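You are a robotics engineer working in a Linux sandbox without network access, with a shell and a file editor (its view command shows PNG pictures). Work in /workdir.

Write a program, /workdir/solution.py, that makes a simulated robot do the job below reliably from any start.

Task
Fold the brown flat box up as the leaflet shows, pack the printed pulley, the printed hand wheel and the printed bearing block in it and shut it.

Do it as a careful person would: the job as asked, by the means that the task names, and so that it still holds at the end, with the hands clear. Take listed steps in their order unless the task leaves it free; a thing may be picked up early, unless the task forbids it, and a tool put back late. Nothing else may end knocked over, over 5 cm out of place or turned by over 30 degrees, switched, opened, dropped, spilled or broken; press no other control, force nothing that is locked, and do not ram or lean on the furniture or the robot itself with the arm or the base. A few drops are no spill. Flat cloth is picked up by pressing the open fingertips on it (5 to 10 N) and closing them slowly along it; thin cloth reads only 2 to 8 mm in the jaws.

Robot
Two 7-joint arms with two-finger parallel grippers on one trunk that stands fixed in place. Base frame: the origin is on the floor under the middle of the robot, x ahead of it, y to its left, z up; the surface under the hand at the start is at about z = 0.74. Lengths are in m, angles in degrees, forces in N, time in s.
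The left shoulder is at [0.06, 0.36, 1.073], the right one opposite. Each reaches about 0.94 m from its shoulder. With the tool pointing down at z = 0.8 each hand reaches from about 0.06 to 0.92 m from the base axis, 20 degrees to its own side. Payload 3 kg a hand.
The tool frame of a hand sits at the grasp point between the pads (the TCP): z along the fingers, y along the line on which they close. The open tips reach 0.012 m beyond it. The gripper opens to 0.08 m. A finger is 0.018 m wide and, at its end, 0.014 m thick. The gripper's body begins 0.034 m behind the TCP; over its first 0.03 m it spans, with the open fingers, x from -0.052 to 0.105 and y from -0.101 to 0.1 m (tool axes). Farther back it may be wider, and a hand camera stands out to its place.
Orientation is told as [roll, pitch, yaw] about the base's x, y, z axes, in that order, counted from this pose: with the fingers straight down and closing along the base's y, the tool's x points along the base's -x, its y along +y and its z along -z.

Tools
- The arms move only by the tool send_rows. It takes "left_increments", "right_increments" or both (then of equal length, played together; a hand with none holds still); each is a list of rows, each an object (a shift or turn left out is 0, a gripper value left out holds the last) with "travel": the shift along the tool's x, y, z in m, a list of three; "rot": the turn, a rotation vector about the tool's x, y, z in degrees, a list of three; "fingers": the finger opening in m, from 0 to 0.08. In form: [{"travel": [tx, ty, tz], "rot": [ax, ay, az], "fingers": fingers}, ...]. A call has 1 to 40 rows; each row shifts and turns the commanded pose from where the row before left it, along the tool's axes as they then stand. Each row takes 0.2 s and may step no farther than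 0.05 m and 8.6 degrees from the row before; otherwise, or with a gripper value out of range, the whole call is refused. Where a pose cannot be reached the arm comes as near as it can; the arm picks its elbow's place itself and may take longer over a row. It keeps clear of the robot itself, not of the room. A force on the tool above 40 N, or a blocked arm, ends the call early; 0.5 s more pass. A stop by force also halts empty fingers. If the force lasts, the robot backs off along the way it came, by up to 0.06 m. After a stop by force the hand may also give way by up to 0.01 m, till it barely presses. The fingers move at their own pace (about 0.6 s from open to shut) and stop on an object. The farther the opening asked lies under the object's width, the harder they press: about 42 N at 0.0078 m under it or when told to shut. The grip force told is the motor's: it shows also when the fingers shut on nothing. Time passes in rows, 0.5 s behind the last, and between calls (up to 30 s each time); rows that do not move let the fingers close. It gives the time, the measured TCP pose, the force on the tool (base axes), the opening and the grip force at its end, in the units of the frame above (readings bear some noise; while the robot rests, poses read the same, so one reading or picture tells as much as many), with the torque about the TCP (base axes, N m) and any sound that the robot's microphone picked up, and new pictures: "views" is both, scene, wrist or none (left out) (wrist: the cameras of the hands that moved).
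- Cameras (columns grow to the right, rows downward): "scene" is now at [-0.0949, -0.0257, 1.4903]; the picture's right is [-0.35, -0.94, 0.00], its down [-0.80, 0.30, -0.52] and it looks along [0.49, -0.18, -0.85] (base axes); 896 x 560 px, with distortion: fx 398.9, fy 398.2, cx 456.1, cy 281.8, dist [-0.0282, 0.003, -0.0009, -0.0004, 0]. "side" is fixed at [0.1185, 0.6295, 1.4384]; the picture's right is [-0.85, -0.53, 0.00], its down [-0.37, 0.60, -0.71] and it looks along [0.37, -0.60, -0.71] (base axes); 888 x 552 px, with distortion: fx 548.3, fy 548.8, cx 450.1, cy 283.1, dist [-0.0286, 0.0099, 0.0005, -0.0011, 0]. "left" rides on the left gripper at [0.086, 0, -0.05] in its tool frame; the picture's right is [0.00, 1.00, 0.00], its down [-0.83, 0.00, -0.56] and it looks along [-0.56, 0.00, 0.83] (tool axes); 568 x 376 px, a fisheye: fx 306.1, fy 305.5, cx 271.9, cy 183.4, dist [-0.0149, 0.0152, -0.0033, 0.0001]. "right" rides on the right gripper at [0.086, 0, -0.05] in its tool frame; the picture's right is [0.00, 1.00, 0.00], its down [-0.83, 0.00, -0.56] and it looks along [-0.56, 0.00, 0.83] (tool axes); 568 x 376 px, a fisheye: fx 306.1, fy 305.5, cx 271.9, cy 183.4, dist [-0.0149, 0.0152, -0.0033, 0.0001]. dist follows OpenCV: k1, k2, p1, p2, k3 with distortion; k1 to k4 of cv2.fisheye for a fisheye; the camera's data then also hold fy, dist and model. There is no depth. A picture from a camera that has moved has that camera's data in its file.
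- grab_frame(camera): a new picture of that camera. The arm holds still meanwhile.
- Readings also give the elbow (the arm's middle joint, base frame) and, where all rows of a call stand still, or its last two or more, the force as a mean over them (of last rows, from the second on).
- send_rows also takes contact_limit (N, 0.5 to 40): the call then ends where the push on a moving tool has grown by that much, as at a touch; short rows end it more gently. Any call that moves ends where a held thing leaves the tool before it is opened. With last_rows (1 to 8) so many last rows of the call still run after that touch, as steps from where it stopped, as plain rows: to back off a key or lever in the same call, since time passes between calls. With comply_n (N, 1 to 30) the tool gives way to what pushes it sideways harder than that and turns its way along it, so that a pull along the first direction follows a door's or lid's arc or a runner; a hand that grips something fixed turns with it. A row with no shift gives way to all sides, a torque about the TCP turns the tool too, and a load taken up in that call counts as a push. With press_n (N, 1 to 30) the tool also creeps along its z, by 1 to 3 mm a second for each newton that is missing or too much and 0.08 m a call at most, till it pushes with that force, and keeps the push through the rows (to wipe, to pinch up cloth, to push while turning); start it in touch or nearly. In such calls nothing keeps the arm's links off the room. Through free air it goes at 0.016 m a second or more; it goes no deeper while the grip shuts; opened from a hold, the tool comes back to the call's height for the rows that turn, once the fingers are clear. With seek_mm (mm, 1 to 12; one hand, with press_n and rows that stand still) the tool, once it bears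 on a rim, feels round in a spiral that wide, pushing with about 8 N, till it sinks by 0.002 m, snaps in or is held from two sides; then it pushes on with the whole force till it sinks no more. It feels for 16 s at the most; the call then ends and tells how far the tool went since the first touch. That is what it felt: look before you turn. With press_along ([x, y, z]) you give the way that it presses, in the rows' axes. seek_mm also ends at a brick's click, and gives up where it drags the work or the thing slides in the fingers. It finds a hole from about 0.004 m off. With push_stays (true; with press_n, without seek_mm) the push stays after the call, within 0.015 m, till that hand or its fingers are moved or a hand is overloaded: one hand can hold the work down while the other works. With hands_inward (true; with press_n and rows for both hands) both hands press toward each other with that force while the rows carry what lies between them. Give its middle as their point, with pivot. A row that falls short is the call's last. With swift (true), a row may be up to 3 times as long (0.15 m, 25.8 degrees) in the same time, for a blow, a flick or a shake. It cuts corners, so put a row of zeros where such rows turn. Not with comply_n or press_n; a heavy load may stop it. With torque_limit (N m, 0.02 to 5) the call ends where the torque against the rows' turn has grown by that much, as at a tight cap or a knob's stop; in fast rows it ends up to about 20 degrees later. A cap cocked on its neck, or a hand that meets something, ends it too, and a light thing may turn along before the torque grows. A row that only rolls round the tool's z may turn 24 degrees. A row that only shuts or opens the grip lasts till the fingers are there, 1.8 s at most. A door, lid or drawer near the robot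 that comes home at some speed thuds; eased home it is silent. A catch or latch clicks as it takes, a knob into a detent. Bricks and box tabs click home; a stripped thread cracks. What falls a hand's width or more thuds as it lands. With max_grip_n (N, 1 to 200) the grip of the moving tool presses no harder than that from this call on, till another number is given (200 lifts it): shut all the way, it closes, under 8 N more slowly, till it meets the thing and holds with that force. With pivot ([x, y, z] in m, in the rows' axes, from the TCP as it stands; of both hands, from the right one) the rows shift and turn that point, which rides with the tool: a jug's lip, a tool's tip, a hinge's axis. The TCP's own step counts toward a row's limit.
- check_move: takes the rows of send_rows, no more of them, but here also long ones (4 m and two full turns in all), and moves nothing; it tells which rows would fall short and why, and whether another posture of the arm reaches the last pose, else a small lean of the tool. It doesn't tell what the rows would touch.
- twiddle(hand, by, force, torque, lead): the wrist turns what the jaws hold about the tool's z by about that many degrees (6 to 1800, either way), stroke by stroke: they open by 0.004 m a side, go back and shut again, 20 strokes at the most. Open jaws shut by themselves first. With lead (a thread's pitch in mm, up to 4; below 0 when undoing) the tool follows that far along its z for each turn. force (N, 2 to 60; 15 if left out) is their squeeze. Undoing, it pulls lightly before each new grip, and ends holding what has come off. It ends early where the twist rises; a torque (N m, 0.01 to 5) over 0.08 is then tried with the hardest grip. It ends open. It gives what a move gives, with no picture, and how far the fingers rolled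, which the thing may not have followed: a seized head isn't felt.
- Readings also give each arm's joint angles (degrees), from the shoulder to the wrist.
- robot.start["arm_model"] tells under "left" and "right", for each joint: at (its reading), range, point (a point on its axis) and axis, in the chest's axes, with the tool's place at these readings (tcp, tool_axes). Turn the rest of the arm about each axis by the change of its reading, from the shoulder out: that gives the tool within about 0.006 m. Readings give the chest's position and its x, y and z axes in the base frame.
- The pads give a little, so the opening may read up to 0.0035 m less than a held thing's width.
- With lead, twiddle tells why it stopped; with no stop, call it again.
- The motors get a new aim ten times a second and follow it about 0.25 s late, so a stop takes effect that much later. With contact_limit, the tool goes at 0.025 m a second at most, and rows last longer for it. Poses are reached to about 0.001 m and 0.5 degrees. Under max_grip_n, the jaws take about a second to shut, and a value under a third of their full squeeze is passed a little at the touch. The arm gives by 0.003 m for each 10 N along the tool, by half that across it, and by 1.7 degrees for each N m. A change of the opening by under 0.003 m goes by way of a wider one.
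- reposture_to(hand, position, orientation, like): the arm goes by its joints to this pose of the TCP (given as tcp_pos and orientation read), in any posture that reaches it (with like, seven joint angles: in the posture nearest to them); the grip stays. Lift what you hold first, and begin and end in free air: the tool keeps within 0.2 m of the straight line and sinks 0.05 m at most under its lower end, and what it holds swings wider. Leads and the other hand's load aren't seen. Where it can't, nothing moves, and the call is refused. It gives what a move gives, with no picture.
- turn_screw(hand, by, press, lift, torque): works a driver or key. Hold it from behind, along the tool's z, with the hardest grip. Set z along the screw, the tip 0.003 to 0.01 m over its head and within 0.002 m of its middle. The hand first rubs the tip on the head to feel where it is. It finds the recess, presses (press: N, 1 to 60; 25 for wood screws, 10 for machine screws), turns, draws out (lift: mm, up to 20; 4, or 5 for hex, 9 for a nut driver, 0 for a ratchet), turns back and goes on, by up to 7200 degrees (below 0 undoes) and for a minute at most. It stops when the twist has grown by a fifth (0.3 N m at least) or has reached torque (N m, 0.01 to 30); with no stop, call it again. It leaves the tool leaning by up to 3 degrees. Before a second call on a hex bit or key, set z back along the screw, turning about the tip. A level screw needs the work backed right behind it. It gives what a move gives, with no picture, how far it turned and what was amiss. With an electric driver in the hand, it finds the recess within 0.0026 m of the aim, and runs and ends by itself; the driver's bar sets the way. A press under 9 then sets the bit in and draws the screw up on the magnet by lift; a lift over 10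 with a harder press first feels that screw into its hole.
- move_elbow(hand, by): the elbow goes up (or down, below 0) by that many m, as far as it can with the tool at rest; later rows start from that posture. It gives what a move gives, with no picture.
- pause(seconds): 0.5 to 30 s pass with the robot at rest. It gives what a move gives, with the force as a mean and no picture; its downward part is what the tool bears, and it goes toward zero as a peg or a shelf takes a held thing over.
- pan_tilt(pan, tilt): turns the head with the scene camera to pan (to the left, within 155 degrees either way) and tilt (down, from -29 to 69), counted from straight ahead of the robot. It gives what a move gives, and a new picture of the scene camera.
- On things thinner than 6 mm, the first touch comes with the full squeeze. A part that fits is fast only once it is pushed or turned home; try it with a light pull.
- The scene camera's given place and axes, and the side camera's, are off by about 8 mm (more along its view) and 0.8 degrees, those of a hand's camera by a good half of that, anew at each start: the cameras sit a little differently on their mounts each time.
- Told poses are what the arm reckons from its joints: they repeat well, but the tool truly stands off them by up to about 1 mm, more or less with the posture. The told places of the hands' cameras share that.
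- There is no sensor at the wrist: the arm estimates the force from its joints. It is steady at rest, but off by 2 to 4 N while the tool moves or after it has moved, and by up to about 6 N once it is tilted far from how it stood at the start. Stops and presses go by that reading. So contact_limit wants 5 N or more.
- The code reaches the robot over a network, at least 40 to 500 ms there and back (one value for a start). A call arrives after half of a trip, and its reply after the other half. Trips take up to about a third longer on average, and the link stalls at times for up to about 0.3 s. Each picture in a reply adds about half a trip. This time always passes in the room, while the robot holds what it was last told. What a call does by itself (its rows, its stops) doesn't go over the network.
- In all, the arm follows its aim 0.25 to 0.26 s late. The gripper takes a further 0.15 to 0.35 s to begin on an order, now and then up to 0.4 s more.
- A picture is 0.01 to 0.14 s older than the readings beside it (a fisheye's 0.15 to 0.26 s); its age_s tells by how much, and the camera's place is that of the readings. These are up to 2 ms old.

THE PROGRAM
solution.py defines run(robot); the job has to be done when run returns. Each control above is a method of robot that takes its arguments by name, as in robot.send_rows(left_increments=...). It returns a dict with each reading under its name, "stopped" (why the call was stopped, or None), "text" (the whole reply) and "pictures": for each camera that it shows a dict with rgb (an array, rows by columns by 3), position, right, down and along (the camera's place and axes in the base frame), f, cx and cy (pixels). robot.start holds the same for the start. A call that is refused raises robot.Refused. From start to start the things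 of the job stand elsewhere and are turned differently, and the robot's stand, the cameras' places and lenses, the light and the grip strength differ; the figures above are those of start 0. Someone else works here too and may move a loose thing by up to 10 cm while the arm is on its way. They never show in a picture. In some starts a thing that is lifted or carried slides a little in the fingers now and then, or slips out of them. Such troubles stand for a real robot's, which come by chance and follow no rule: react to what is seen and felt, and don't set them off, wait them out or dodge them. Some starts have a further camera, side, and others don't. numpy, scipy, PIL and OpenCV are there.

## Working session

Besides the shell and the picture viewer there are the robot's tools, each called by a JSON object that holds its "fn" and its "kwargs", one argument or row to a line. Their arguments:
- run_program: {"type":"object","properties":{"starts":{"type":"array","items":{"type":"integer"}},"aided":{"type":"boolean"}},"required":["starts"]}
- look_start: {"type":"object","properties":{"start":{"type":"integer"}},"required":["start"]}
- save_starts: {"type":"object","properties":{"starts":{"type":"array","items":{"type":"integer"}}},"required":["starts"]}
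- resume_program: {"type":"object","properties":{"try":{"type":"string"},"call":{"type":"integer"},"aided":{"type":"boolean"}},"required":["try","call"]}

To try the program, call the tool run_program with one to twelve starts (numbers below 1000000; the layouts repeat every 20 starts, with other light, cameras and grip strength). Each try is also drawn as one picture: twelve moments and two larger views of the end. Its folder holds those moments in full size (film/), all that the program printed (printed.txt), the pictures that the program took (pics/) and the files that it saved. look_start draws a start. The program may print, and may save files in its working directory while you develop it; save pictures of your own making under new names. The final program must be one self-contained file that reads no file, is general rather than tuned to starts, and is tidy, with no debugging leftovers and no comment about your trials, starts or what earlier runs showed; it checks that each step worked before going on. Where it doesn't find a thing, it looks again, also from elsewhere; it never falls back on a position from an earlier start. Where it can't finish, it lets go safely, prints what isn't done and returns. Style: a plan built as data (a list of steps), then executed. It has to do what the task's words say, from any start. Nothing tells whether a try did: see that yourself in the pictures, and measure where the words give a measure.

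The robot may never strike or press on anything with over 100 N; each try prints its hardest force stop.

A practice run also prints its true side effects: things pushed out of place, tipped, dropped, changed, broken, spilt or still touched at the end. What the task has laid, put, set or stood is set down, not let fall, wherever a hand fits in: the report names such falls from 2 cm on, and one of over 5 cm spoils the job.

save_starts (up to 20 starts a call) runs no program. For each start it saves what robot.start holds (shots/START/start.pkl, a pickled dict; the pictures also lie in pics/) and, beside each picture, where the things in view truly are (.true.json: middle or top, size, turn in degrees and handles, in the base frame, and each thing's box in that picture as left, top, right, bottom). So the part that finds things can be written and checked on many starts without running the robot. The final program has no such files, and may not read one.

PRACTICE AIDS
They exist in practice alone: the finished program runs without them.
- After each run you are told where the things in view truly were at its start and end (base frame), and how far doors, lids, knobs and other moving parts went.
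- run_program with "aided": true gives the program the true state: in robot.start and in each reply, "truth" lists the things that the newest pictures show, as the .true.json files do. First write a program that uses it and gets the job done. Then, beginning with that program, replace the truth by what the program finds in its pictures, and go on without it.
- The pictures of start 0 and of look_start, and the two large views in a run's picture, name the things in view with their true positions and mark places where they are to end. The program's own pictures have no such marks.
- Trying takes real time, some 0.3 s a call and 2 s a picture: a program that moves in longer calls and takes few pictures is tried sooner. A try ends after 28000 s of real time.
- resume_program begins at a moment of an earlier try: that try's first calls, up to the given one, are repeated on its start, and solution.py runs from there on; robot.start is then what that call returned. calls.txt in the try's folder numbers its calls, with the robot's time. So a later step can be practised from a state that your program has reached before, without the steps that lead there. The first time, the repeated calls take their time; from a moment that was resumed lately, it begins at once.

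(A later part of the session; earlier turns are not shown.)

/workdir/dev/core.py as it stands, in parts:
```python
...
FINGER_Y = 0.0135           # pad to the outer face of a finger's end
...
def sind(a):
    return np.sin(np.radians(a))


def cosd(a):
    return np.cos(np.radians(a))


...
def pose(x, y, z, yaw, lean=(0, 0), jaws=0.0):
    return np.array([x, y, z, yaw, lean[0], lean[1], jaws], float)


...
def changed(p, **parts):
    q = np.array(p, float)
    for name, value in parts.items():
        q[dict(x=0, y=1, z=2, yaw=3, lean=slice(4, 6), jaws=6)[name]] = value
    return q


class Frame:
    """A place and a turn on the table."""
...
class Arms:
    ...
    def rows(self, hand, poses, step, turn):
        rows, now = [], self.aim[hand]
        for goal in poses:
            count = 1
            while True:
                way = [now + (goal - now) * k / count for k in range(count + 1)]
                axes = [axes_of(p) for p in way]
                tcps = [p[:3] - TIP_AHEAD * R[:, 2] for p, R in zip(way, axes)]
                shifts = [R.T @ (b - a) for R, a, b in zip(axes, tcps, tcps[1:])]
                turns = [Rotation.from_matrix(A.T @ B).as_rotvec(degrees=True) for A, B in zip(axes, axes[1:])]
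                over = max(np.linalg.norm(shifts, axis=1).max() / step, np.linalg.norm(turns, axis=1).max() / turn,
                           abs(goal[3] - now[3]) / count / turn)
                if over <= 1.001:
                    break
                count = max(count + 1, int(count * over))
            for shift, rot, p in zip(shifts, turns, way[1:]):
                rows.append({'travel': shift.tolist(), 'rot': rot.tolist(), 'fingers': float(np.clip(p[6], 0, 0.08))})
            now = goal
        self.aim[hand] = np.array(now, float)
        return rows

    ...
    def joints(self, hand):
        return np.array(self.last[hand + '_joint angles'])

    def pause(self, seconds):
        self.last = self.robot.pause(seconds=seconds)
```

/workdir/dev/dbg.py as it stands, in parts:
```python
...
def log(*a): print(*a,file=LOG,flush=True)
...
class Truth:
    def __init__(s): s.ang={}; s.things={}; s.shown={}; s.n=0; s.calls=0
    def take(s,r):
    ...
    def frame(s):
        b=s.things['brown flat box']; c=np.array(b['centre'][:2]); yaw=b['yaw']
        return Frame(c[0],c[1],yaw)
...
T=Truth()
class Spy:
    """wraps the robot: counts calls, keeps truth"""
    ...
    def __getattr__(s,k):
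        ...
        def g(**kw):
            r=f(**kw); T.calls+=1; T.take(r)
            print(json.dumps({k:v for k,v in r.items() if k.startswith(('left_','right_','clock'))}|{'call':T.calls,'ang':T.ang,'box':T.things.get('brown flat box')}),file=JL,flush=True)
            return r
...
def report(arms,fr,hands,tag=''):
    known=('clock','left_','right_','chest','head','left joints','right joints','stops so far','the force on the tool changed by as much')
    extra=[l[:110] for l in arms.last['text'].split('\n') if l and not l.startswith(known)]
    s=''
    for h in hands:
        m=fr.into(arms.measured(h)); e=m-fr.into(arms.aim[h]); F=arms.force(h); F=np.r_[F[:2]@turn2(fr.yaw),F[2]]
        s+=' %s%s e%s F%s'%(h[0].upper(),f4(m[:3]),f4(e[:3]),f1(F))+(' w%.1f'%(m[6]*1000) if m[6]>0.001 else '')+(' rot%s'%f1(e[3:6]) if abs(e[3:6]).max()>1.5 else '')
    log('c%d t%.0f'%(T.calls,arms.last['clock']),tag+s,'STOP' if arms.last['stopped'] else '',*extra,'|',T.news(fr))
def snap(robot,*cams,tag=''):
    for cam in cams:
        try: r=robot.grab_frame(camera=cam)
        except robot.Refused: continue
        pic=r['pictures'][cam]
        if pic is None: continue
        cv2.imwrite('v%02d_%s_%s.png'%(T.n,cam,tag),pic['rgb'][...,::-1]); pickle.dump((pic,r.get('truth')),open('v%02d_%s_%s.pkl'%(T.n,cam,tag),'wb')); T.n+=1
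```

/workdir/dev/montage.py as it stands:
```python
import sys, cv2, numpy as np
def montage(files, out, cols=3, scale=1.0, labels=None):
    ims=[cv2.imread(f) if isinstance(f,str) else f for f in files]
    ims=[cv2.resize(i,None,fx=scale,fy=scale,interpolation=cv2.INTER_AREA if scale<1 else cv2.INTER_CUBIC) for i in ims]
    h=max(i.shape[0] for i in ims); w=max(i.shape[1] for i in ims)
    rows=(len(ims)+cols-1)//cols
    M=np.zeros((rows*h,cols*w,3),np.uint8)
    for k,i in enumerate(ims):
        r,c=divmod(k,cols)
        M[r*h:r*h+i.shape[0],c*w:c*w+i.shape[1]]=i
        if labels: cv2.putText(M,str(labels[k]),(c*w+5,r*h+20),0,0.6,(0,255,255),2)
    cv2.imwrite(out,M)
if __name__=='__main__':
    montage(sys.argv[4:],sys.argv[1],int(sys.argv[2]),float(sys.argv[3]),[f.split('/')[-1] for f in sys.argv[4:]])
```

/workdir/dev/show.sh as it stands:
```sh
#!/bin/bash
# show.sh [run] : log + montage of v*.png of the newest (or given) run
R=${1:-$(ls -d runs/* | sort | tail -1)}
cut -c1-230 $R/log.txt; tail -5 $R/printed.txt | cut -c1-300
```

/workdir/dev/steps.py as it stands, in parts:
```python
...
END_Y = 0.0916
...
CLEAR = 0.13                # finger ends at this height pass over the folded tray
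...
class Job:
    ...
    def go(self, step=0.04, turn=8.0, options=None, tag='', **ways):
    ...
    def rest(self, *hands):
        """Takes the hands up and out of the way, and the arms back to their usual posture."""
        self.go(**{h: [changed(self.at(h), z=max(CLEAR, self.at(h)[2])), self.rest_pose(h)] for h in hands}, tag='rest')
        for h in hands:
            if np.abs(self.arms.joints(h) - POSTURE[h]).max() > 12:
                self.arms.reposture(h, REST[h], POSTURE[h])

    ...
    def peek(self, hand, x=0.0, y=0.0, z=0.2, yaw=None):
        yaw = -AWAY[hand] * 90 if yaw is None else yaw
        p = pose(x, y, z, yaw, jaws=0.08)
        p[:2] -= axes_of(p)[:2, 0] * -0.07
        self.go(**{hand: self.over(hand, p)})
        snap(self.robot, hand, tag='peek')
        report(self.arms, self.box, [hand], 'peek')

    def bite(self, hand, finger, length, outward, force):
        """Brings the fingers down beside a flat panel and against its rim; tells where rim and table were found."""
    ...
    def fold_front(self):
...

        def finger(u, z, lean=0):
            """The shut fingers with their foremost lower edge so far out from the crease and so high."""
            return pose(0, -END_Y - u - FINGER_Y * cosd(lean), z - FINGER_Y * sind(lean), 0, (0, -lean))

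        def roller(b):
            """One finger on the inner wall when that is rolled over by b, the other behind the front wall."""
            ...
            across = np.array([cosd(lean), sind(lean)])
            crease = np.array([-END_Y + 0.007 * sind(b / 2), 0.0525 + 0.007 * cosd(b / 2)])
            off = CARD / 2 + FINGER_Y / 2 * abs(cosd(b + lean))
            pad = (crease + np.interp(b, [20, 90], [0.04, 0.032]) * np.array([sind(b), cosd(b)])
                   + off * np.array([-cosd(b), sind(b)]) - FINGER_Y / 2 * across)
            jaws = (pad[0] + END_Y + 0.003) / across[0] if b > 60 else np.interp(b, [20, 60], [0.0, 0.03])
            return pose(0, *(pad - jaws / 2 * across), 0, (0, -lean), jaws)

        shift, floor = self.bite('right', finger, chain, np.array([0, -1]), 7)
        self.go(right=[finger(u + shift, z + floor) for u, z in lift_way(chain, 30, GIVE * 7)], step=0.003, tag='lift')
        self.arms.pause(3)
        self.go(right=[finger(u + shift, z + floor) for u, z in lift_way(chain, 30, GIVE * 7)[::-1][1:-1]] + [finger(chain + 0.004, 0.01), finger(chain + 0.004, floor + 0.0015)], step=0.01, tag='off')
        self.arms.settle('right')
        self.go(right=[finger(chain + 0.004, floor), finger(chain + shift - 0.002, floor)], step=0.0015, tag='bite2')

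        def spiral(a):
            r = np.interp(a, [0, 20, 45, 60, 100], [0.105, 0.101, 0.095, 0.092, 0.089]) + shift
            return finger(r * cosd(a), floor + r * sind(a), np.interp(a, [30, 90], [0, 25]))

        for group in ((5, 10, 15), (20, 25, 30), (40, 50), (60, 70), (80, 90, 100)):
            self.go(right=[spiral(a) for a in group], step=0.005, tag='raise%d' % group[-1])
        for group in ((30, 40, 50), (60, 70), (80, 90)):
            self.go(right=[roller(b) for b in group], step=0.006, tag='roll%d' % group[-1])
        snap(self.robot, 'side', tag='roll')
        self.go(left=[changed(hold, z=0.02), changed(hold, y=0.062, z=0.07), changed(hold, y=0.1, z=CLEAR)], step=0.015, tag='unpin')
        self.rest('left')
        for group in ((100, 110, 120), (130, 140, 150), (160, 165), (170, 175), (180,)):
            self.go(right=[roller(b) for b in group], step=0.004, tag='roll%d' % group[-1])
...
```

```bash
cd /workdir; grep -A1 -E " ear[0-9]+" runs/017_start2/log.txt | cut -c1-150 | head -24; python3 - <<'E'
import json
for l in open('/workdir/runs/022_start2/joints.jsonl'):
    j=json.loads(l)
    if 24<=j['call']<=35: print(j['call'],j['right_ft_force'],j['right_ft_torque'],j['right_grasp_force'],{k:j['ang'][k] for k in('fw','top','in','Ls','Lfe')})
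E
```

```text
c10 t135 ear16 R[-78.8 -131.6 33.0] e[0.2 -0.1 -0.0] F[-3 -3 3] w2.5  | Lfe=16
   torque [-0.41 -0.1   0.04]
c11 t137 ear48 R[-58.0 -118.8 36.1] e[0.3 -0.4 -0.2] F[-0 -1 -1] w2.5  | Lfe=48
   torque [-0.15  0.09  0.08]
c12 t138 ear96 R[-46.3 -83.9 38.1] e[0.8 -0.3 0.0] F[-1 -0 1] w2.5  | Lfe=96
   torque [-0.06 -0.07  0.16]
c13 t140 ear136 R[-59.3 -56.0 36.2] e[1.2 -0.1 0.2] F[-1 -5 2] w2.5  | Lfe=136 box=[1 -0 1] y0 t0
   torque [0.06 0.19 0.21]
c14 t141 ear152 R[-68.6 -48.8 35.2] e[1.8 -0.2 0.8] F[2 -5 1] w2.5  | Lfe=151
   torque [ 0.17  0.09 -0.15]
--
c23 t160 ear16 R[79.2 -131.7 32.5] e[0.1 -0.2 -0.5] F[1 -2 -0] w2.5  | Rfe=16
   torque [-0.03 -0.05 -0.12]
c24 t161 ear48 R[58.5 -118.1 35.7] e[0.3 0.4 -0.6] F[2 -1 -2] w2.5  | Rfe=48 Rs=81
   torque [-0.09 -0.05 -0.13]
c25 t163 ear96 R[46.6 -82.8 37.3] e[-0.5 0.8 -0.8] F[2 -1 -0] w2.5  | Rfe=96 bw=-1 lid=1
   torque [0.02 0.   0.03]
c26 t164 ear136 R[60.1 -55.2 35.0] e[-0.4 0.8 -1.0] F[-0 1 -1] w2.5  | Rfe=136
   torque [-0.18 -0.16  0.09]
c27 t165 ear152 R[69.7 -48.0 34.0] e[-0.7 0.6 -0.5] F[-1 -4 -1] w2.5  | Rfe=150 Rs=80 bw=-0 lid=0
   torque [-0.01  0.14  0.43]
--
c42 t194 ear16 L[-78.7 131.9 32.9] e[0.3 0.3 -0.2] F[1 -1 0] w2.3  | Lbe=16
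   torque [-0.02  0.14  0.  ]
24 [-2.1, -4.2, 2.3] [-0.17, -0.01, -0.2] 26.4 {'fw': 92.7, 'top': 11.0, 'in': 8.8, 'Ls': 80.6, 'Lfe': 106.1}
25 [-0.1, -1.3, 5.6] [0.08, 0.16, -0.23] 1.0 {'fw': 92.8, 'top': 29.3, 'in': 13.8, 'Ls': 80.3, 'Lfe': 106.7}
26 [0.6, 0.2, 5.1] [-0.07, 0.23, -0.14] 1.3 {'fw': 91.4, 'top': 45.3, 'in': 17.2, 'Ls': 80.4, 'Lfe': 98.3}
27 [1.0, 1.2, 6.4] [0.04, 0.33, -0.04] 2.3 {'fw': 90.2, 'top': 48.6, 'in': 34.5, 'Ls': 81.7, 'Lfe': 97.6}Traceback (most recent call last):
  File "<stdin>", line 4, in <module>
KeyError: 'right_ft_force'
```

```bash
cd /workdir; python3 - <<'E'
s=open('dev/steps.py').read()
a=s.index("        def finger(u, z, lean=0):"); b=s.index("        shift, floor = self.bite('right'")
s=s[:a]+'''        def roller(y, z, lean=0, jaws=0.0):
            """The hand with the lower edge of its inner pad at y, z."""
            return pose(0, y - jaws / 2 * cosd(lean), z - jaws / 2 * sind(lean), 0, (0, -lean), jaws)

        def finger(u, z, lean=0, jaws=0.0):
            """The same with that finger's foremost lower edge so far out from the crease and so high."""
            return roller(-END_Y - u - FINGER_Y * cosd(lean), z - FINGER_Y * sind(lean), lean, jaws)

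'''+s[b:]
s=s.replace("np.interp(a, [30, 90], [0, 25]))","np.interp(a, [30, 90], [0, 25]), 0.024 * (a > 65))")
a=s.index("        for group in ((5, 10, 15)")
s=s[:a]+'''        for group in ((5, 10, 15, 20, 25, 30, 40, 50), (60, 70), (80, 90, 100)):
            self.go(right=[spiral(a) for a in group], step=0.005, tag='raise%d' % group[-1])
        for y, z in ((-0.080, 0.0654), (-0.0732, 0.060), (-0.0727, 0.054), (-0.0727, 0.049)):
            self.go(right=[roller(y, z, 25, 0.024)], step=0.004, tag='roll')
        self.go(left=[changed(hold, z=0.02), changed(hold, y=0.062, z=0.07), changed(hold, y=0.1, z=CLEAR)], step=0.015, tag='unpin')
        self.rest('left')
        for y, z, lean in ((-0.0722, 0.044, 20), (-0.0715, 0.039, 15), (-0.071, 0.033, 8), (-0.0706, 0.026, 0)):
            self.go(right=[roller(y, z, lean, 0.024)], step=0.004, tag='wipe')
        self.go(right=[roller(-0.080, 0.024, 0, 0.015)], step=0.004, tag='w15')
        self.go(right=[roller(-0.089, 0.024)], step=0.004, tag='pinch')
        self.go(right=[roller(-0.06, 0.026, 0, 0.06)], tag='open')
        self.go(right=[roller(-0.06, 0.1, 0, 0.06)], step=0.02, tag='up')
'''
open('dev/steps.py','w').write(s)
s=open('dev/core.py').read()
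s=s.replace("""            for shift, rot, p in zip(shifts, turns, way[1:]):
                rows.append({'travel': shift.tolist(), 'rot': rot.tolist(), 'fingers': float(np.clip(p[6], 0, 0.08))})""","""            for shift, rot in zip(shifts, turns):
                rows.append({'travel': shift.tolist(), 'rot': rot.tolist(), 'fingers': float(np.clip(goal[6], 0, 0.08))})""")
open('dev/core.py','w').write(s)
s=open('dev/dbg.py').read()
s=s.replace("{'call':T.calls,'ang':T.ang,","{'call':T.calls,'ang':T.ang,'aim':{h:v.tolist() for h,v in T.job.arms.aim.items()} if T.job else None,'frame':[*T.job.box.xy,T.job.box.yaw] if T.job and T.job.box else None,")
s=s.replace("s.n=0; s.calls=0","s.n=0; s.calls=globals().get('CALL0',0); s.job=None")
s+='''
def begin(robot):
    robot=Spy(robot); j=Job(robot); T.job=j
    if 'AIM0' in globals():
        j.arms.aim={h:np.array(v) for h,v in AIM0.items()}; j.box=Frame(*FRAME0)
    return robot,j
'''
open('dev/dbg.py','w').write(s)
E
cat > dev/build.sh <<'E'
#!/bin/bash
# build.sh eN [run call] : with run+call, embeds the aims of that moment and numbers calls from there
cd /workdir
python3 - "$2" "$3" > /tmp/head.py <<'P'
import sys,json,glob
if sys.argv[1]:
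    print('CALL0=%s'%sys.argv[2])
    for l in open(glob.glob('runs/%s_*'%sys.argv[1])[0]+'/joints.jsonl'):
        j=json.loads(l)
        if j['call']==int(sys.argv[2]) and j.get('aim'): print('AIM0=%r\nFRAME0=%r'%(j['aim'],j['frame']))
P
cat /tmp/head.py dev/core.py dev/dbg.py dev/steps.py dev/$1.py > solution.py; python3 -m py_compile solution.py
E
cat > dev/e4.py <<'E'

def run(robot):
    robot,j=begin(robot); snap(robot,'scene'); j.box=T.frame()
    j.peek('right',0,-0.06,0.2); j.rest('left','right')
    j.fold_front()
    j.peek('right',0,-0.06,0.15)
    j.rest('right')
    snap(robot,'side','scene')
E
dev/build.sh e4 017 132; head -3 solution.py
```

```text
CALL0=132
import numpy as np
import cv2
```

{"fn": "resume_program", "kwargs": {
  "try": "017_start2",
  "call": 132,
  "aided": true
}}

```text
start 2: the program crashed; ended at 292 s after 30 calls; force stops 1, the hardest at 44 N; side effects: flat box inner is still touched; picture: runs/026_start2/film.png
truly, at the start (base frame, m): brown flat box middle [0.466, 0.125, 0.741], turned 25.0 degrees; printed pulley middle [0.415, -0.152, 0.75], turned 15.0 degrees; brown flat box inside top [0.465, 0.127, 0.743], turned 25.0 degrees; printed hand wheel middle [0.559, -0.13, 0.75], turned 149.0 degrees; printed bearing block middle [0.698, -0.115, 0.75], turned -3.0 degrees; brown flat box right side middle [0.568, 0.172, 0.741], turned to -0.0 degrees (shut 90.0, open 0.0); brown flat box right back ear middle [0.519, 0.278, 0.741], turned to 0.0 degrees (shut 90.0, open 0.0); brown flat box back wall middle [0.417, 0.232, 0.741], turned to -0.0 degrees (shut 90.0, open 0.0); brown flat box right front ear middle [0.616, 0.065, 0.741], turned to -0.0 degrees (shut 90.0, open 0.0); brown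 flat box front wall middle [0.514, 0.018, 0.741], turned to -0.0 degrees (shut 90.0, open 0.0); cloth tray middle [0.6, -0.36, 0.76], turned -90.0 degrees; brown flat box right lid wing middle [0.462, 0.379, 0.741], turned to 0.0 degrees (shut 90.0, open 0.0); brown flat box wall top middle [0.526, -0.008, 0.741], turned to -0.0 degrees (shut 90.0, open 0.0); brown flat box left side middle [0.364, 0.078, 0.741], turned to 0.0 degrees (shut 90.0, open 0.0); brown flat box lid middle [0.37, 0.334, 0.741], turned to -0.0 degrees (shut 90.0, open 0.0); brown flat box left back ear middle [0.315, 0.185, 0.741], turned to 0.0 degrees (shut 90.0, open 0.0)
truly, at the end (base frame, m): brown flat box middle [0.462, 0.134, 0.741], turned 2.0 degrees; printed pulley middle [0.415, -0.152, 0.75], turned 15.0 degrees; brown flat box inside top [0.462, 0.136, 0.743], turned 2.0 degrees; printed hand wheel middle [0.559, -0.13, 0.75], turned 149.0 degrees; printed bearing block middle [0.698, -0.115, 0.75], turned -3.0 degrees; brown flat box wall top middle [0.465, 0.047, 0.794], turned to 65.8 degrees (shut 90.0, open 0.0); brown flat box inner wall middle [0.464, 0.074, 0.802], turned to 6.8 degrees (shut 90.0, open 0.0); brown flat box front wall middle [0.466, 0.043, 0.767], turned to 91.6 degrees (shut 90.0, open 0.0); brown flat box left front ear middle [0.404, 0.05, 0.77], turned to 103.6 degrees (shut 90.0, open 0.0); brown flat box right front ear middle [0.526, 0.056, 0.77], turned to 104.7 degrees (shut 90.0, open 0.0); brown flat box left side middle [0.372, 0.13, 0.767], turned to 83.5 degrees (shut 90.0, open 0.0); brown flat box right side middle [0.551, 0.138, 0.767], turned to 83.2 degrees (shut 90.0, open 0.0); brown flat box left back ear middle [0.397, 0.22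, 0.77], turned to 88.4 degrees (shut 90.0, open 0.0); brown flat box right back ear middle [0.519, 0.226, 0.77], turned to 87.5 degrees (shut 90.0, open 0.0); brown flat box back wall middle [0.457, 0.251, 0.741], turned to 0.0 degrees (shut 90.0, open 0.0); brown flat box lid flap middle [0.447, 0.47, 0.742], turned to 0.0 degrees (shut 90.0, open 0.0)
truly, parts that move: brown flat box right side turns from 90 (shut) to 0 (open) degrees: -0 at the start, -0 to 84.4 on the way, 83.2 at the end; brown flat box right back ear turns from 90 (shut) to 0 (open) degrees: 0 at the start, 0 to 87.6 on the way, 87.5 at the end; brown flat box back wall turns from 90 (shut) to 0 (open) degrees: -0 at the start, -0.2 to 0.2 on the way, 0 at the end; brown flat box right front ear turns from 90 (shut) to 0 (open) degrees: -0 at the start, -0 to 112.5 on the way, 104.7 at the end; brown flat box front wall turns from 90 (shut) to 0 (open) degrees: -0 at the start, -0 to 93.2 on the way, 91.6 at the end; brown flat box right lid wing turns from 90 (shut) to 0 (open) degrees: 0 at the start, 0 to 0.2 on the way, 0.2 at the end; brown flat box wall top turns from 90 (shut) to 0 (open) degrees: -0 at the start, -0.4 to 72.3 on the way, 65.8 at the end; brown flat box left side turns from 90 (shut) to 0 (open) degrees: 0 at the start, 0 to 84.5 on the way, 83.5 at the end
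Traceback (most recent call last):
  File "solution.py", line 499, in run
    j.fold_front()
    ~~~~~~~~~~~~^^
  File "solution.py", line 490, in fold_front
    self.go(right=[roller(y, z, lean, 0.024)], step=0.004, tag='wipe')
    ~~~~~~~^^^^^^^^^^^^^^^^^^^^^^^^^^^^^^^^^^^^^^^^^^^^^^^^^^^^^^^^^^^
  File "solution.py", line 272, in go
    raise Trouble('a move was cut short')
<run_path>.Trouble: a move was cut short
```

```bash
cd /workdir; dev/show.sh | tail -n +10
```

```text
c148 t264 lift R[-0.2 -197.0 51.8] e[-0.2 -1.1 -0.3] F[1 -5 -1]  | box=[1 -0 0] y0 t0 fw=18 in=10 top=12
c150 t269 off R[0.2 -215.7 2.4] e[0.2 0.4 -0.2] F[0 -1 0]  | fw=6 in=1 top=1
c151 t271 bite2 R[-0.3 -210.5 0.8] e[-0.3 -1.1 -0.3] F[2 -3 -0]  | 
c152 t276 raise50 R[-0.4 -166.6 70.8] e[-0.4 -1.7 0.2] F[-0 -4 1]  | fw=42 in=10 top=12
c153 t278 raise70 R[0.2 -148.0 79.1] e[0.2 -0.9 0.2] F[-0 -4 1] w23.7  | fw=65 in=6 top=8
c154 t281 raise100 R[0.3 -101.0 77.7] e[0.3 -1.6 0.4] F[-1 -3 1] w23.7  | Lfe=106 Rfe=105 fw=93 in=8 top=10
c155 t282 roll R[0.9 -91.3 63.8] e[0.9 -0.4 3.5] F[0 -0 9] w24.6  | Lfe=104 Rfe=103 in=13 top=34
c156 t283 roll R[0.9 -85.0 57.2] e[0.9 -0.9 2.2] F[-1 -3 8] w24.2  | Lfe=107 Rfe=106 in=11 top=51
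c157 t284 roll R[1.2 -84.0 54.8] e[1.2 -0.4 5.9] F[-2 -3 16] w24.6  | Lfe=109 Rfe=109 top=58
c158 t285 roll R[1.2 -83.8 53.4] e[1.2 -0.3 9.5] F[-3 -2 23] w25.1  | Lfe=110 Ls=82 Rfe=110 Rs=82 top=63
c159 t288 unpin L[-35.0 100.0 130.2] e[-0.0 -0.0 0.2] F[0 -1 0]  | Lfe=112 Ls=83 Rfe=112 Rs=83 in=10 top=69
c160 t290 rest L[103.8 364.3 219.8] e[0.0 0.7 -0.2] F[1 -1 -0]  | Ls=84 Rs=84 in=9 top=71
c161 t291 wipe R[1.4 -83.6 52.0] e[1.4 -0.2 12.1] F[-6 -8 30] w24.6  | Lfe=112 Rfe=112 top=72
c162 t292 wipe R[3.2 -83.9 55.8] e[0.0 0.0 0.0] F[-1 -2 7] w24.2 STOP stopped in row 1 (right hand): the force on the tool passed its limit at 44 N (the readings are from after the | Lfe=104 Rfe=105 Rs=83 box=[3 1 0] y0 t0 fw=92 i
    self.go(right=[roller(y, z, lean, 0.024)], step=0.004, tag='wipe')
    ~~~~~~~^^^^^^^^^^^^^^^^^^^^^^^^^^^^^^^^^^^^^^^^^^^^^^^^^^^^^^^^^^^
  File "solution.py", line 272, in go
    raise Trouble('a move was cut short')
<run_path>.Trouble: a move was cut short
```

```bash
cd /workdir; python3 - <<'E'
s=open('dev/steps.py').read()
s=s.replace("""        for y, z in ((-0.080, 0.0654), (-0.0732, 0.060), (-0.0727, 0.054), (-0.0727, 0.049)):
""","""        self.roll_front(hold, roller)

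    def roll_front(self, hold, roller):
        for y, z in ((-0.077, 0.074), (-0.0705, 0.067), (-0.078, 0.062), (-0.076, 0.055), (-0.0745, 0.049)):
""")
open('dev/steps.py','w').write(s)
E
cat > dev/e5.py <<'E'

def run(robot):
    robot,j=begin(robot)
    def roller(y, z, lean=0, jaws=0.0):
        return pose(0, y - jaws / 2 * cosd(lean), z - jaws / 2 * sind(lean), 0, (0, -lean), jaws)
    j.roll_front(pose(-0.035, 0.048, 0.03, -90, (12, 8)),roller)
    j.peek('right',0,-0.06,0.15)
    j.rest('right')
    snap(robot,'side','scene')
E
dev/build.sh e5 026 154; head -3 solution.py | cut -c1-100
```

```text
CALL0=154
AIM0={'left': [0.4223461452126116, 0.17974927731232906, 0.7369210402522961, -88.0, 11.71349395060914
FRAME0=[0.459, 0.133, 2.0]
```

{"fn": "resume_program", "kwargs": {
  "try": "026_start2",
  "call": 154,
  "aided": true
}}

```text
start 2: the program ran to its end; ended at 306 s after 20 calls; force stops 0; side effects: none; picture: runs/027_start2/film.png
truly, at the start (base frame, m): brown flat box middle [0.466, 0.125, 0.741], turned 25.0 degrees; printed pulley middle [0.415, -0.152, 0.75], turned 15.0 degrees; brown flat box inside top [0.465, 0.127, 0.743], turned 25.0 degrees; printed hand wheel middle [0.559, -0.13, 0.75], turned 149.0 degrees; printed bearing block middle [0.698, -0.115, 0.75], turned -3.0 degrees; brown flat box right side middle [0.568, 0.172, 0.741], turned to -0.0 degrees (shut 90.0, open 0.0); brown flat box right back ear middle [0.519, 0.278, 0.741], turned to 0.0 degrees (shut 90.0, open 0.0); brown flat box back wall middle [0.417, 0.232, 0.741], turned to -0.0 degrees (shut 90.0, open 0.0); brown flat box right front ear middle [0.616, 0.065, 0.741], turned to -0.0 degrees (shut 90.0, open 0.0); brown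 flat box front wall middle [0.514, 0.018, 0.741], turned to -0.0 degrees (shut 90.0, open 0.0); cloth tray middle [0.6, -0.36, 0.76], turned -90.0 degrees; brown flat box right lid wing middle [0.462, 0.379, 0.741], turned to 0.0 degrees (shut 90.0, open 0.0); brown flat box wall top middle [0.526, -0.008, 0.741], turned to -0.0 degrees (shut 90.0, open 0.0); brown flat box left side middle [0.364, 0.078, 0.741], turned to 0.0 degrees (shut 90.0, open 0.0); brown flat box lid middle [0.37, 0.334, 0.741], turned to -0.0 degrees (shut 90.0, open 0.0); brown flat box left back ear middle [0.315, 0.185, 0.741], turned to 0.0 degrees (shut 90.0, open 0.0)
truly, at the end (base frame, m): brown flat box middle [0.461, 0.124, 0.742], turned 2.0 degrees; printed pulley middle [0.415, -0.152, 0.75], turned 15.0 degrees; brown flat box inside top [0.461, 0.126, 0.743], turned 2.0 degrees; printed hand wheel middle [0.559, -0.13, 0.75], turned 149.0 degrees; printed bearing block middle [0.698, -0.115, 0.75], turned -3.0 degrees; cloth tray middle [0.6, -0.36, 0.76], turned -90.0 degrees; brown flat box lid flap middle [0.45, 0.461, 0.742], turned to 0.1 degrees (shut 90.0, open 0.0); brown flat box right lid wing middle [0.556, 0.36, 0.742], turned to 0.1 degrees (shut 90.0, open 0.0); brown flat box lid middle [0.454, 0.353, 0.741], turned to 0.0 degrees (shut 90.0, open 0.0); brown flat box left lid wing middle [0.352, 0.354, 0.742], turned to 0.1 degrees (shut 90.0, open 0.0); brown flat box right back ear middle [0.521, 0.216, 0.771], turned to 87.1 degrees (shut 90.0, open 0.0); brown flat box back wall middle [0.457, 0.241, 0.741], turned to -0.0 degrees (shut 90.0, open 0.0); brown flat box wall top middle [0.465, 0.001, 0.784], turned to 54.0 degrees (shut 90.0, open 0.0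); brown flat box inner wall middle [0.464, 0.021, 0.804], turned to 34.9 degrees (shut 90.0, open 0.0); brown flat box left back ear middle [0.396, 0.211, 0.771], turned to 88.0 degrees (shut 90.0, open 0.0); brown flat box front wall middle [0.464, 0.016, 0.761], turned to 50.1 degrees (shut 90.0, open 0.0)
truly, parts that move: brown flat box right side turns from 90 (shut) to 0 (open) degrees: -0 at the start, -0 to 91.7 on the way, 80.2 at the end; brown flat box right back ear turns from 90 (shut) to 0 (open) degrees: 0 at the start, 0 to 87.6 on the way, 87.1 at the end; brown flat box back wall turns from 90 (shut) to 0 (open) degrees: -0 at the start, -0.2 to 0.2 on the way, -0 at the end; brown flat box right front ear turns from 90 (shut) to 0 (open) degrees: -0 at the start, -0 to 107.8 on the way, 87.1 at the end; brown flat box front wall turns from 90 (shut) to 0 (open) degrees: -0 at the start, -0 to 93.1 on the way, 50.1 at the end; brown flat box right lid wing turns from 90 (shut) to 0 (open) degrees: 0 at the start, 0 to 0.2 on the way, 0.1 at the end; brown flat box wall top turns from 90 (shut) to 0 (open) degrees: -0 at the start, -0.4 to 97.5 on the way, 54 at the end; brown flat box left side turns from 90 (shut) to 0 (open) degrees: 0 at the start, 0 to 90 on the way, 81.4 at the end
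```

```bash
cd /workdir; dev/show.sh
```

```text
c155 t282 roll R[0.6 -89.0 70.9] e[0.6 -1.2 1.9] F[-2 -2 6] w24.2  | Lbe=88 Lfe=108 Ls=80 Rbe=88 Rfe=108 Rs=80 box=[1 -0 0] y0 t0 fw=93 in=13 top=27
c156 t283 roll R[0.4 -82.1 63.7] e[0.4 -0.7 1.7] F[-2 -2 4] w24.2  | top=42
c157 t284 roll R[0.4 -88.2 60.5] e[0.4 0.7 3.6] F[0 1 8] w24.6  | Lfe=91 Rfe=93 fw=86 in=15 top=52
c158 t285 roll R[0.4 -86.3 55.0] e[0.4 0.6 5.1] F[-1 1 12] w24.8  | Ls=84 Rfe=96 Rs=83 fw=85 in=16 top=66
c159 t286 roll R[0.6 -84.6 48.8] e[0.6 0.8 4.8] F[-2 -1 11] w25.3  | Ls=88 Rfe=98 Rs=88 fw=86 in=14 top=82
c160 t289 unpin L[-34.9 100.6 130.0] e[0.1 0.6 -0.0] F[1 -1 -1]  | Rs=89 in=14 top=85
c161 t291 rest L[103.9 363.8 220.5] e[0.1 0.2 0.5] F[-0 -1 -0]  | Ls=88 top=87
c162 t292 wipe R[1.0 -84.1 45.5] e[1.0 -0.6 5.6] F[-5 -5 14] w24.4  | Lfe=90 Ls=90 Rfe=96 Rs=92 in=14 top=94
c163 t293 wipe R[1.3 -83.6 45.7] e[1.3 -0.5 9.8] F[-4 -8 23] w23.9  | box=[2 -0 0] y0 t0 fw=86 in=17
c164 t294 wipe R[2.0 -82.7 45.7] e[2.0 0.2 14.3] F[-7 -9 31] w23.7  | Rfe=95 box=[3 2 0] y0 t0 in=23 top=92
c165 t295 wipe R[1.4 -82.4 29.7] e[1.4 0.2 3.7] F[-2 -6 12] w24.8  | Rfe=90 Rs=90 box=[2 -1 1] y0 t0 fw=88 in=50 top=98
c166 t296 w15 R[1.0 -85.5 28.5] e[1.0 2.0 4.5] F[-3 2 8] w18.2  | box=[2 -1 0] y0 t0 in=63 top=96
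c167 t297 pinch R[1.1 -86.0 28.4] e[1.1 3.0 4.4] F[-2 2 8] w16.6  | Ls=89 Rs=89 in=73 top=90
c168 t298 open R[-0.0 -90.8 26.3] e[-0.0 -0.8 0.3] F[-1 -1 1] w60.0  | box=[2 -5 0] y0 t0 fw=87 in=53 top=83
c169 t299 up R[0.6 -91.1 99.6] e[0.6 -1.1 -0.4] F[0 -2 -0] w60.0  | Lfe=87 Ls=81 Rfe=87 Rs=80 box=[2 -9 1] y0 t0 fw=50 in=35 top=54
c171 t303 peek R[0.8 -131.3 149.7] e[0.8 -1.3 -0.3] F[1 -1 0] w80.0  | 
c172 t306 rest R[76.5 -437.7 219.4] e[0.6 -1.7 -0.6] F[-0 -0 1]  | 
```

```bash
cd /workdir; python3 - <<'E'
s=open('dev/steps.py').read()
a=s.index("        for y, z, lean in ((-0.0722")
s=s[:a]+'''        self.wipe_front(roller)

    def wipe_front(self, roller):
        for y, z, lean, jaws in ((-0.0625, 0.047, 25, 0.036), (-0.060, 0.038, 12, 0.036), (-0.0586, 0.026, 0, 0.036), (-0.0646, 0.017, 0, 0.03), (-0.0726, 0.012, 0, 0.022), (-0.089, 0.012, 0, 0)):
            self.go(right=[roller(y, z, lean, jaws)], step=0.004, tag='wipe')
        self.arms.pause(1); report(self.arms, self.box, ['right'])
        self.go(right=[roller(-0.089, 0.006)], step=0.002, tag='press')
        snap(self.robot, 'right')
        self.go(right=[roller(-0.06, 0.014, 0, 0.06)], tag='open')
        self.go(right=[roller(-0.06, 0.1, 0, 0.06)], step=0.02, tag='up')
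'''
open('dev/steps.py','w').write(s)
E
sed -i 's/j.roll_front(.*/j.wipe_front(roller)/' dev/e5.py
dev/build.sh e5 027 161
```

```text
(no output)
```

{"fn": "resume_program", "kwargs": {
  "try": "027_start2",
  "call": 161,
  "aided": true
}}

```text
start 2: the program ran to its end; ended at 312 s after 16 calls; force stops 0; side effects: none; picture: runs/028_start2/film.png
truly, at the start (base frame, m): brown flat box middle [0.466, 0.125, 0.741], turned 25.0 degrees; printed pulley middle [0.415, -0.152, 0.75], turned 15.0 degrees; brown flat box inside top [0.465, 0.127, 0.743], turned 25.0 degrees; printed hand wheel middle [0.559, -0.13, 0.75], turned 149.0 degrees; printed bearing block middle [0.698, -0.115, 0.75], turned -3.0 degrees; brown flat box right side middle [0.568, 0.172, 0.741], turned to -0.0 degrees (shut 90.0, open 0.0); brown flat box right back ear middle [0.519, 0.278, 0.741], turned to 0.0 degrees (shut 90.0, open 0.0); brown flat box back wall middle [0.417, 0.232, 0.741], turned to -0.0 degrees (shut 90.0, open 0.0); brown flat box right front ear middle [0.616, 0.065, 0.741], turned to -0.0 degrees (shut 90.0, open 0.0); brown flat box front wall middle [0.514, 0.018, 0.741], turned to -0.0 degrees (shut 90.0, open 0.0); cloth tray middle [0.6, -0.36, 0.76], turned -90.0 degrees; brown flat box right lid wing middle [0.462, 0.379, 0.741], turned to 0.0 degrees (shut 90.0, open 0.0); brown flat box wall top middle [0.526, -0.008, 0.741], turned to -0.0 degrees (shut 90.0, open 0.0); brown flat box left side middle [0.364, 0.078, 0.741], turned to 0.0 degrees (shut 90.0, open 0.0); brown flat box lid middle [0.37, 0.334, 0.741], turned to -0.0 degrees (shut 90.0, open 0.0); brown flat box left back ear middle [0.315, 0.185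, 0.741], turned to 0.0 degrees (shut 90.0, open 0.0)
truly, at the end (base frame, m): brown flat box middle [0.461, 0.131, 0.742], turned 2.0 degrees; printed pulley middle [0.415, -0.152, 0.75], turned 15.0 degrees; brown flat box inside top [0.461, 0.133, 0.743], turned 2.0 degrees; printed hand wheel middle [0.559, -0.13, 0.75], turned 149.0 degrees; printed bearing block middle [0.698, -0.115, 0.75], turned -3.0 degrees; cloth tray middle [0.6, -0.36, 0.76], turned -90.0 degrees; brown flat box lid flap middle [0.45, 0.467, 0.742], turned to -0.1 degrees (shut 90.0, open 0.0); brown flat box right lid wing middle [0.556, 0.367, 0.742], turned to 0.2 degrees (shut 90.0, open 0.0); brown flat box lid middle [0.454, 0.36, 0.742], turned to 0.2 degrees (shut 90.0, open 0.0); brown flat box left lid wing middle [0.352, 0.36, 0.742], turned to 0.2 degrees (shut 90.0, open 0.0); brown flat box right back ear middle [0.517, 0.223, 0.768], turned to 86.5 degrees (shut 90.0, open 0.0); brown flat box back wall middle [0.457, 0.248, 0.742], turned to -0.2 degrees (shut 90.0, open 0.0); brown flat box left back ear middle [0.4, 0.218, 0.768], turned to 87.4 degrees (shut 90.0, open 0.0); brown flat box wall top middle [0.464, 0.042, 0.794], turned to 70.3 degrees (shut 90.0, open 0.0); brown flat box right front ear middle [0.522, 0.044, 0.768], turned to 89.6 degrees (shut 90.0, open 0.0); brown flat box front wall middle [0.464, 0.039, 0.767], turned to 89.6 degrees (shut 90.0, open 0.0)
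truly, parts that move: brown flat box right side turns from 90 (shut) to 0 (open) degrees: -0 at the start, -0 to 90.9 on the way, 88.4 at the end; brown flat box right back ear turns from 90 (shut) to 0 (open) degrees: 0 at the start, 0 to 87.5 on the way, 86.5 at the end; brown flat box back wall turns from 90 (shut) to 0 (open) degrees: -0 at the start, -0.2 to 0.9 on the way, -0.2 at the end; brown flat box right front ear turns from 90 (shut) to 0 (open) degrees: -0 at the start, -0 to 107.8 on the way, 89.6 at the end; brown flat box front wall turns from 90 (shut) to 0 (open) degrees: -0 at the start, -0 to 93.1 on the way, 89.6 at the end; brown flat box right lid wing turns from 90 (shut) to 0 (open) degrees: 0 at the start, 0 to 0.2 on the way, 0.2 at the end; brown flat box wall top turns from 90 (shut) to 0 (open) degrees: -0 at the start, -0 to 98.5 on the way, 70.3 at the end; brown flat box left side turns from 90 (shut) to 0 (open) degrees: 0 at the start, 0 to 90.6 on the way, 88.4 at the end
```

```bash
cd /workdir; dev/show.sh
```

```text
c162 t293 wipe R[1.3 -80.1 42.3] e[1.3 -1.3 2.9] F[-0 -4 8] w36.3  | Lbe=88 Lfe=95 Ls=89 Rbe=87 Rfe=98 Rs=90 box=[2 4 0] y0 t0 fw=91 in=12 top=90
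c163 t294 wipe R[1.2 -77.3 37.3] e[1.2 0.3 3.0] F[1 -1 5] w36.6  | Lfe=93 Ls=91 Rfe=94 in=20 top=98
c164 t295 wipe R[0.9 -76.2 28.3] e[0.9 0.4 2.3] F[-1 -0 3] w36.3  | box=[2 -0 0] y0 t0 in=35
c165 t297 wipe R[0.0 -80.3 16.9] e[0.0 -0.7 -0.1] F[-2 0 1] w45.5  | Lfe=90 Ls=90 Rfe=90 Rs=90 box=[2 -9 0] y0 t0 fw=88 in=39 top=94
c166 t298 wipe R[-0.0 -84.6 12.2] e[-0.0 -1.0 0.2] F[-1 -0 2] w23.5  | Lbe=88 box=[2 -3 2] y0 t1 bw=1 fw=89 in=70 top=91
c167 t300 wipe R[0.2 -90.1 11.5] e[0.2 -1.1 -0.5] F[-0 -1 1] w9.0  | Ls=88 Rbe=86 Rs=88 box=[2 -2 1] y0 t0 bw=-0 fw=90 in=110 top=71
c168 t301  R[0.3 -90.2 11.4] e[0.3 -1.2 -0.6] F[-1 -1 1] w9.0  | 
c169 t302 press R[0.6 -89.8 11.1] e[0.6 -0.8 5.1] F[-2 -4 11] w9.0  | 
c171 t304 open R[0.4 -90.9 13.7] e[0.4 -0.9 -0.3] F[-0 -0 1] w59.8  | in=106
c172 t305 up R[0.7 -90.8 99.8] e[0.7 -0.8 -0.2] F[1 -2 -0] w59.8  | 
c174 t309 peek R[0.1 -131.1 149.8] e[0.1 -1.1 -0.2] F[1 -1 -1] w79.8  | 
c175 t312 rest R[76.5 -436.2 218.7] e[0.7 -0.3 -1.3] F[-0 -1 -1]  | 
```

```bash
cd /workdir; ls runs/028_start2; grep -il click runs/028_start2/* ; python3 dev/montage.py /tmp/m.png 2 1.0 runs/028_start2/v00*.png runs/028_start2/v01*.png; python3 - <<'E'
import json
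for l in open('/workdir/runs/028_start2/joints.jsonl'):
    j=json.loads(l)
    if 166<=j['call']<=175: print(j['call'],{k:j['ang'][k] for k in('fw','top','in','Ls','Lfe')})
import pickle
p,t=pickle.load(open('/workdir/runs/028_start2/v01_right_peek.pkl','rb'))
for x in t:
    if 'wall' in x['name'] or x['name']=='brown flat box': print({k:v for k,v in x.items()})
E
```

```text
calls.txt
film
film.png
joints.jsonl
log.txt
pics
printed.txt
solution.py
v00_right_.pkl
v00_right_.png
v01_right_peek.pkl
v01_right_peek.png
v02_side_.pkl
v02_side_.png
v03_scene_.pkl
v03_scene_.png
runs/028_start2/v00_right_.pkl
runs/028_start2/v01_right_peek.pkl
runs/028_start2/v03_scene_.pkl
166 {'fw': 88.8, 'top': 91.3, 'in': 70.4, 'Ls': 89.5, 'Lfe': 89.5}
167 {'fw': 90.0, 'top': 70.6, 'in': 109.6, 'Ls': 88.4, 'Lfe': 89.6}
168 {'fw': 89.9, 'top': 70.7, 'in': 109.4, 'Ls': 88.4, 'Lfe': 89.6}
169 {'fw': 90.0, 'top': 70.8, 'in': 109.3, 'Ls': 88.4, 'Lfe': 89.6}
170 {'fw': 90.0, 'top': 70.8, 'in': 109.3, 'Ls': 88.4, 'Lfe': 89.6}
171 {'fw': 89.6, 'top': 70.3, 'in': 106.2, 'Ls': 88.4, 'Lfe': 89.6}
172 {'fw': 89.6, 'top': 70.3, 'in': 106.2, 'Ls': 88.4, 'Lfe': 89.6}
173 {'fw': 89.6, 'top': 70.3, 'in': 106.2, 'Ls': 88.4, 'Lfe': 89.6}
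174 {'fw': 89.6, 'top': 70.3, 'in': 106.2, 'Ls': 88.4, 'Lfe': 89.6}
175 {'fw': 89.6, 'top': 70.3, 'in': 106.2, 'Ls': 88.4, 'Lfe': 89.6}
{'name': 'brown flat box', 'centre': [0.461, 0.131, 0.742], 'size': [0.173, 0.183, 0.003], 'yaw': 2.0, 'tilt': 0, 'foot_top_z': [0.74, 0.743]}
{'name': 'brown flat box wall top', 'centre': [0.464, 0.042, 0.794], 'moves': 'turns', 'axis': [-1.0, -0.03, 0.0], 'pivot': [0.464, 0.039, 0.792], 'now': 70.3, 'shut_open': [90.0, 0.0]}
{'name': 'brown flat box inner wall', 'centre': [0.464, 0.047, 0.77], 'handles': [[0.464, 0.048, 0.753]], 'moves': 'turns', 'axis': [-1.0, -0.03, 0.0], 'pivot': [0.464, 0.045, 0.795], 'now': 106.2, 'shut_open': [90.0, 0.0]}
{'name': 'brown flat box front wall', 'centre': [0.464, 0.039, 0.767], 'moves': 'turns', 'axis': [-1.0, -0.03, 0.0], 'pivot': [0.464, 0.039, 0.741], 'now': 89.6, 'shut_open': [90.0, 0.0]}grep: runs/028_start2/film: Is a directory
grep: runs/028_start2/pics: Is a directory
```

View /tmp/m.png

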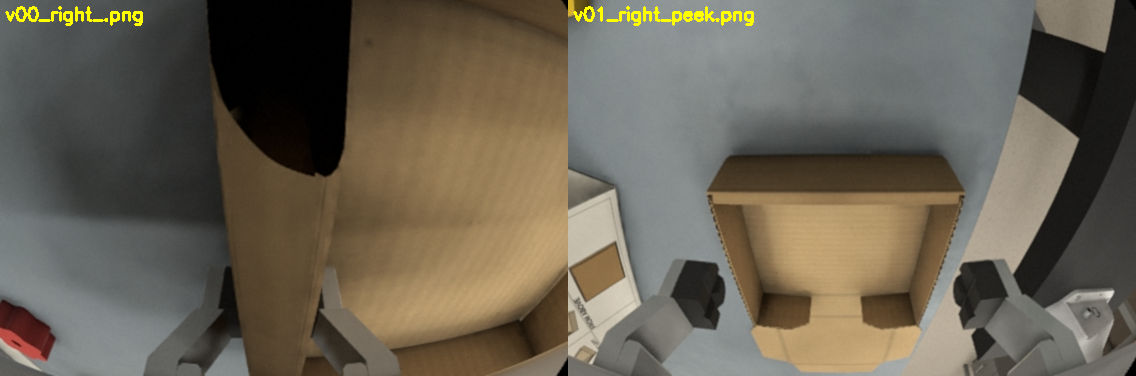

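```bash
cd /workdir; cat > dev/e5.py <<'E'

def run(robot):
    robot,j=begin(robot)
    def P(z,jaws): return pose(-0.02,-0.0895,z,0,(0,0),jaws)
    j.go(right=[P(0.1,0.03),P(0.014,0.03)],step=0.02,tag='down')
    j.go(right=[P(0.014,0.015)],tag='w15')
    j.go(right=[P(0.014,0.0105)],tag='w10.5'); j.arms.pause(1); report(j.arms,j.box,['right']); log(T.ang['top'],T.ang['in'])
    for z in (0.009,0.006,0.003):
        j.go(right=[P(z,0.0105)],step=0.002,tag='press'); log(T.ang['top'],T.ang['in'])
    j.go(right=[P(0.003,0.006)],step=0.002,tag='pinch'); log(T.ang['top'],T.ang['in'])
    j.go(right=[P(0.003,0.0105)],step=0.002,tag='ease'); log(T.ang['top'],T.ang['in'])
    j.go(right=[P(0.003,0.03)],step=0.002,tag='open'); log(T.ang['top'],T.ang['in'])
    j.go(right=[P(0.1,0.06)],step=0.02,tag='up'); log(T.ang['top'],T.ang['in'])
    j.peek('right',0,0.04,0.08)
    j.rest('right')
E
dev/build.sh e5 028 172
```

```text
(no output)
```

{"fn": "resume_program", "kwargs": {
  "try": "028_start2",
  "call": 172,
  "aided": true
}}

```text
start 2: the program crashed; ended at 315 s after 8 calls; force stops 1, the hardest at 40 N; side effects: flat box front is still touched; flat box inner is still touched; picture: runs/029_start2/film.png
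truly, at the start (base frame, m): brown flat box middle [0.466, 0.125, 0.741], turned 25.0 degrees; printed pulley middle [0.415, -0.152, 0.75], turned 15.0 degrees; brown flat box inside top [0.465, 0.127, 0.743], turned 25.0 degrees; printed hand wheel middle [0.559, -0.13, 0.75], turned 149.0 degrees; printed bearing block middle [0.698, -0.115, 0.75], turned -3.0 degrees; brown flat box right side middle [0.568, 0.172, 0.741], turned to -0.0 degrees (shut 90.0, open 0.0); brown flat box right back ear middle [0.519, 0.278, 0.741], turned to 0.0 degrees (shut 90.0, open 0.0); brown flat box back wall middle [0.417, 0.232, 0.741], turned to -0.0 degrees (shut 90.0, open 0.0); brown flat box right front ear middle [0.616, 0.065, 0.741], turned to -0.0 degrees (shut 90.0, open 0.0); brown flat box front wall middle [0.514, 0.018, 0.741], turned to -0.0 degrees (shut 90.0, open 0.0); cloth tray middle [0.6, -0.36, 0.76], turned -90.0 degrees; brown flat box right lid wing middle [0.462, 0.379, 0.741], turned to 0.0 degrees (shut 90.0, open 0.0); brown flat box wall top middle [0.526, -0.008, 0.741], turned to -0.0 degrees (shut 90.0, open 0.0); brown flat box left side middle [0.364, 0.078, 0.741], turned to 0.0 degrees (shut 90.0, open 0.0); brown flat box lid middle [0.37, 0.334, 0.741], turned to -0.0 degrees (shut 90.0, open 0.0); brown flat box left back ear middle [0.315, 0.185, 0.741], turned to 0.0 degrees (shut 90.0, open 0.0)
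truly, at the end (base frame, m): brown flat box middle [0.461, 0.131, 0.742], turned 2.0 degrees; printed pulley middle [0.415, -0.152, 0.75], turned 15.0 degrees; brown flat box inside top [0.461, 0.133, 0.743], turned 2.0 degrees; printed hand wheel middle [0.559, -0.13, 0.75], turned 149.0 degrees; printed bearing block middle [0.698, -0.115, 0.75], turned -3.0 degrees; brown flat box front wall middle [0.464, 0.039, 0.767], turned to 89.9 degrees (shut 90.0, open 0.0); brown flat box inner wall middle [0.464, 0.046, 0.77], turned to 108.4 degrees (shut 90.0, open 0.0); brown flat box left front ear middle [0.406, 0.041, 0.768], turned to 89.6 degrees (shut 90.0, open 0.0); brown flat box wall top middle [0.464, 0.043, 0.794], turned to 71.7 degrees (shut 90.0, open 0.0); brown flat box right front ear middle [0.522, 0.044, 0.768], turned to 89.6 degrees (shut 90.0, open 0.0); brown flat box left side middle [0.374, 0.128, 0.768], turned to 88.4 degrees (shut 90.0, open 0.0); brown flat box right side middle [0.548, 0.134, 0.767], turned to 88.4 degrees (shut 90.0, open 0.0); brown flat box left back ear middle [0.4, 0.218, 0.768], turned to 87.3 degrees (shut 90.0, open 0.0); brown flat box right back ear middle [0.517, 0.223, 0.768], turned to 86.4 degrees (shut 90.0, open 0.0); brown flat box back wall middle [0.457, 0.248, 0.742], turned to -0.2 degrees (shut 90.0, open 0.0); brown flat box lid flap middle [0.45, 0.467, 0.742], turned to -0.1 degrees (shut 90.0, open 0.0)
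truly, parts that move: brown flat box right side turns from 90 (shut) to 0 (open) degrees: -0 at the start, -0 to 90.9 on the way, 88.4 at the end; brown flat box right back ear turns from 90 (shut) to 0 (open) degrees: 0 at the start, 0 to 87.5 on the way, 86.4 at the end; brown flat box back wall turns from 90 (shut) to 0 (open) degrees: -0 at the start, -0.2 to 0.9 on the way, -0.2 at the end; brown flat box right front ear turns from 90 (shut) to 0 (open) degrees: -0 at the start, -0 to 98.4 on the way, 89.6 at the end; brown flat box front wall turns from 90 (shut) to 0 (open) degrees: -0 at the start, -0 to 90.7 on the way, 89.9 at the end; brown flat box right lid wing turns from 90 (shut) to 0 (open) degrees: 0 at the start, 0 to 0 on the way, 0 at the end; brown flat box wall top turns from 90 (shut) to 0 (open) degrees: -0 at the start, -0 to 98.5 on the way, 71.7 at the end; brown flat box left side turns from 90 (shut) to 0 (open) degrees: 0 at the start, 0 to 90.6 on the way, 88.4 at the end
Traceback (most recent call last):
  File "solution.py", line 513, in run
    j.go(right=[P(0.003,0.006)],step=0.002,tag='pinch'); log(T.ang['top'],T.ang['in'])
    ~~~~^^^^^^^^^^^^^^^^^^^^^^^^^^^^^^^^^^^^^^^^^^^^^^^
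  File "solution.py", line 274, in go
    raise Trouble('a move was cut short')
<run_path>.Trouble: a move was cut short
```

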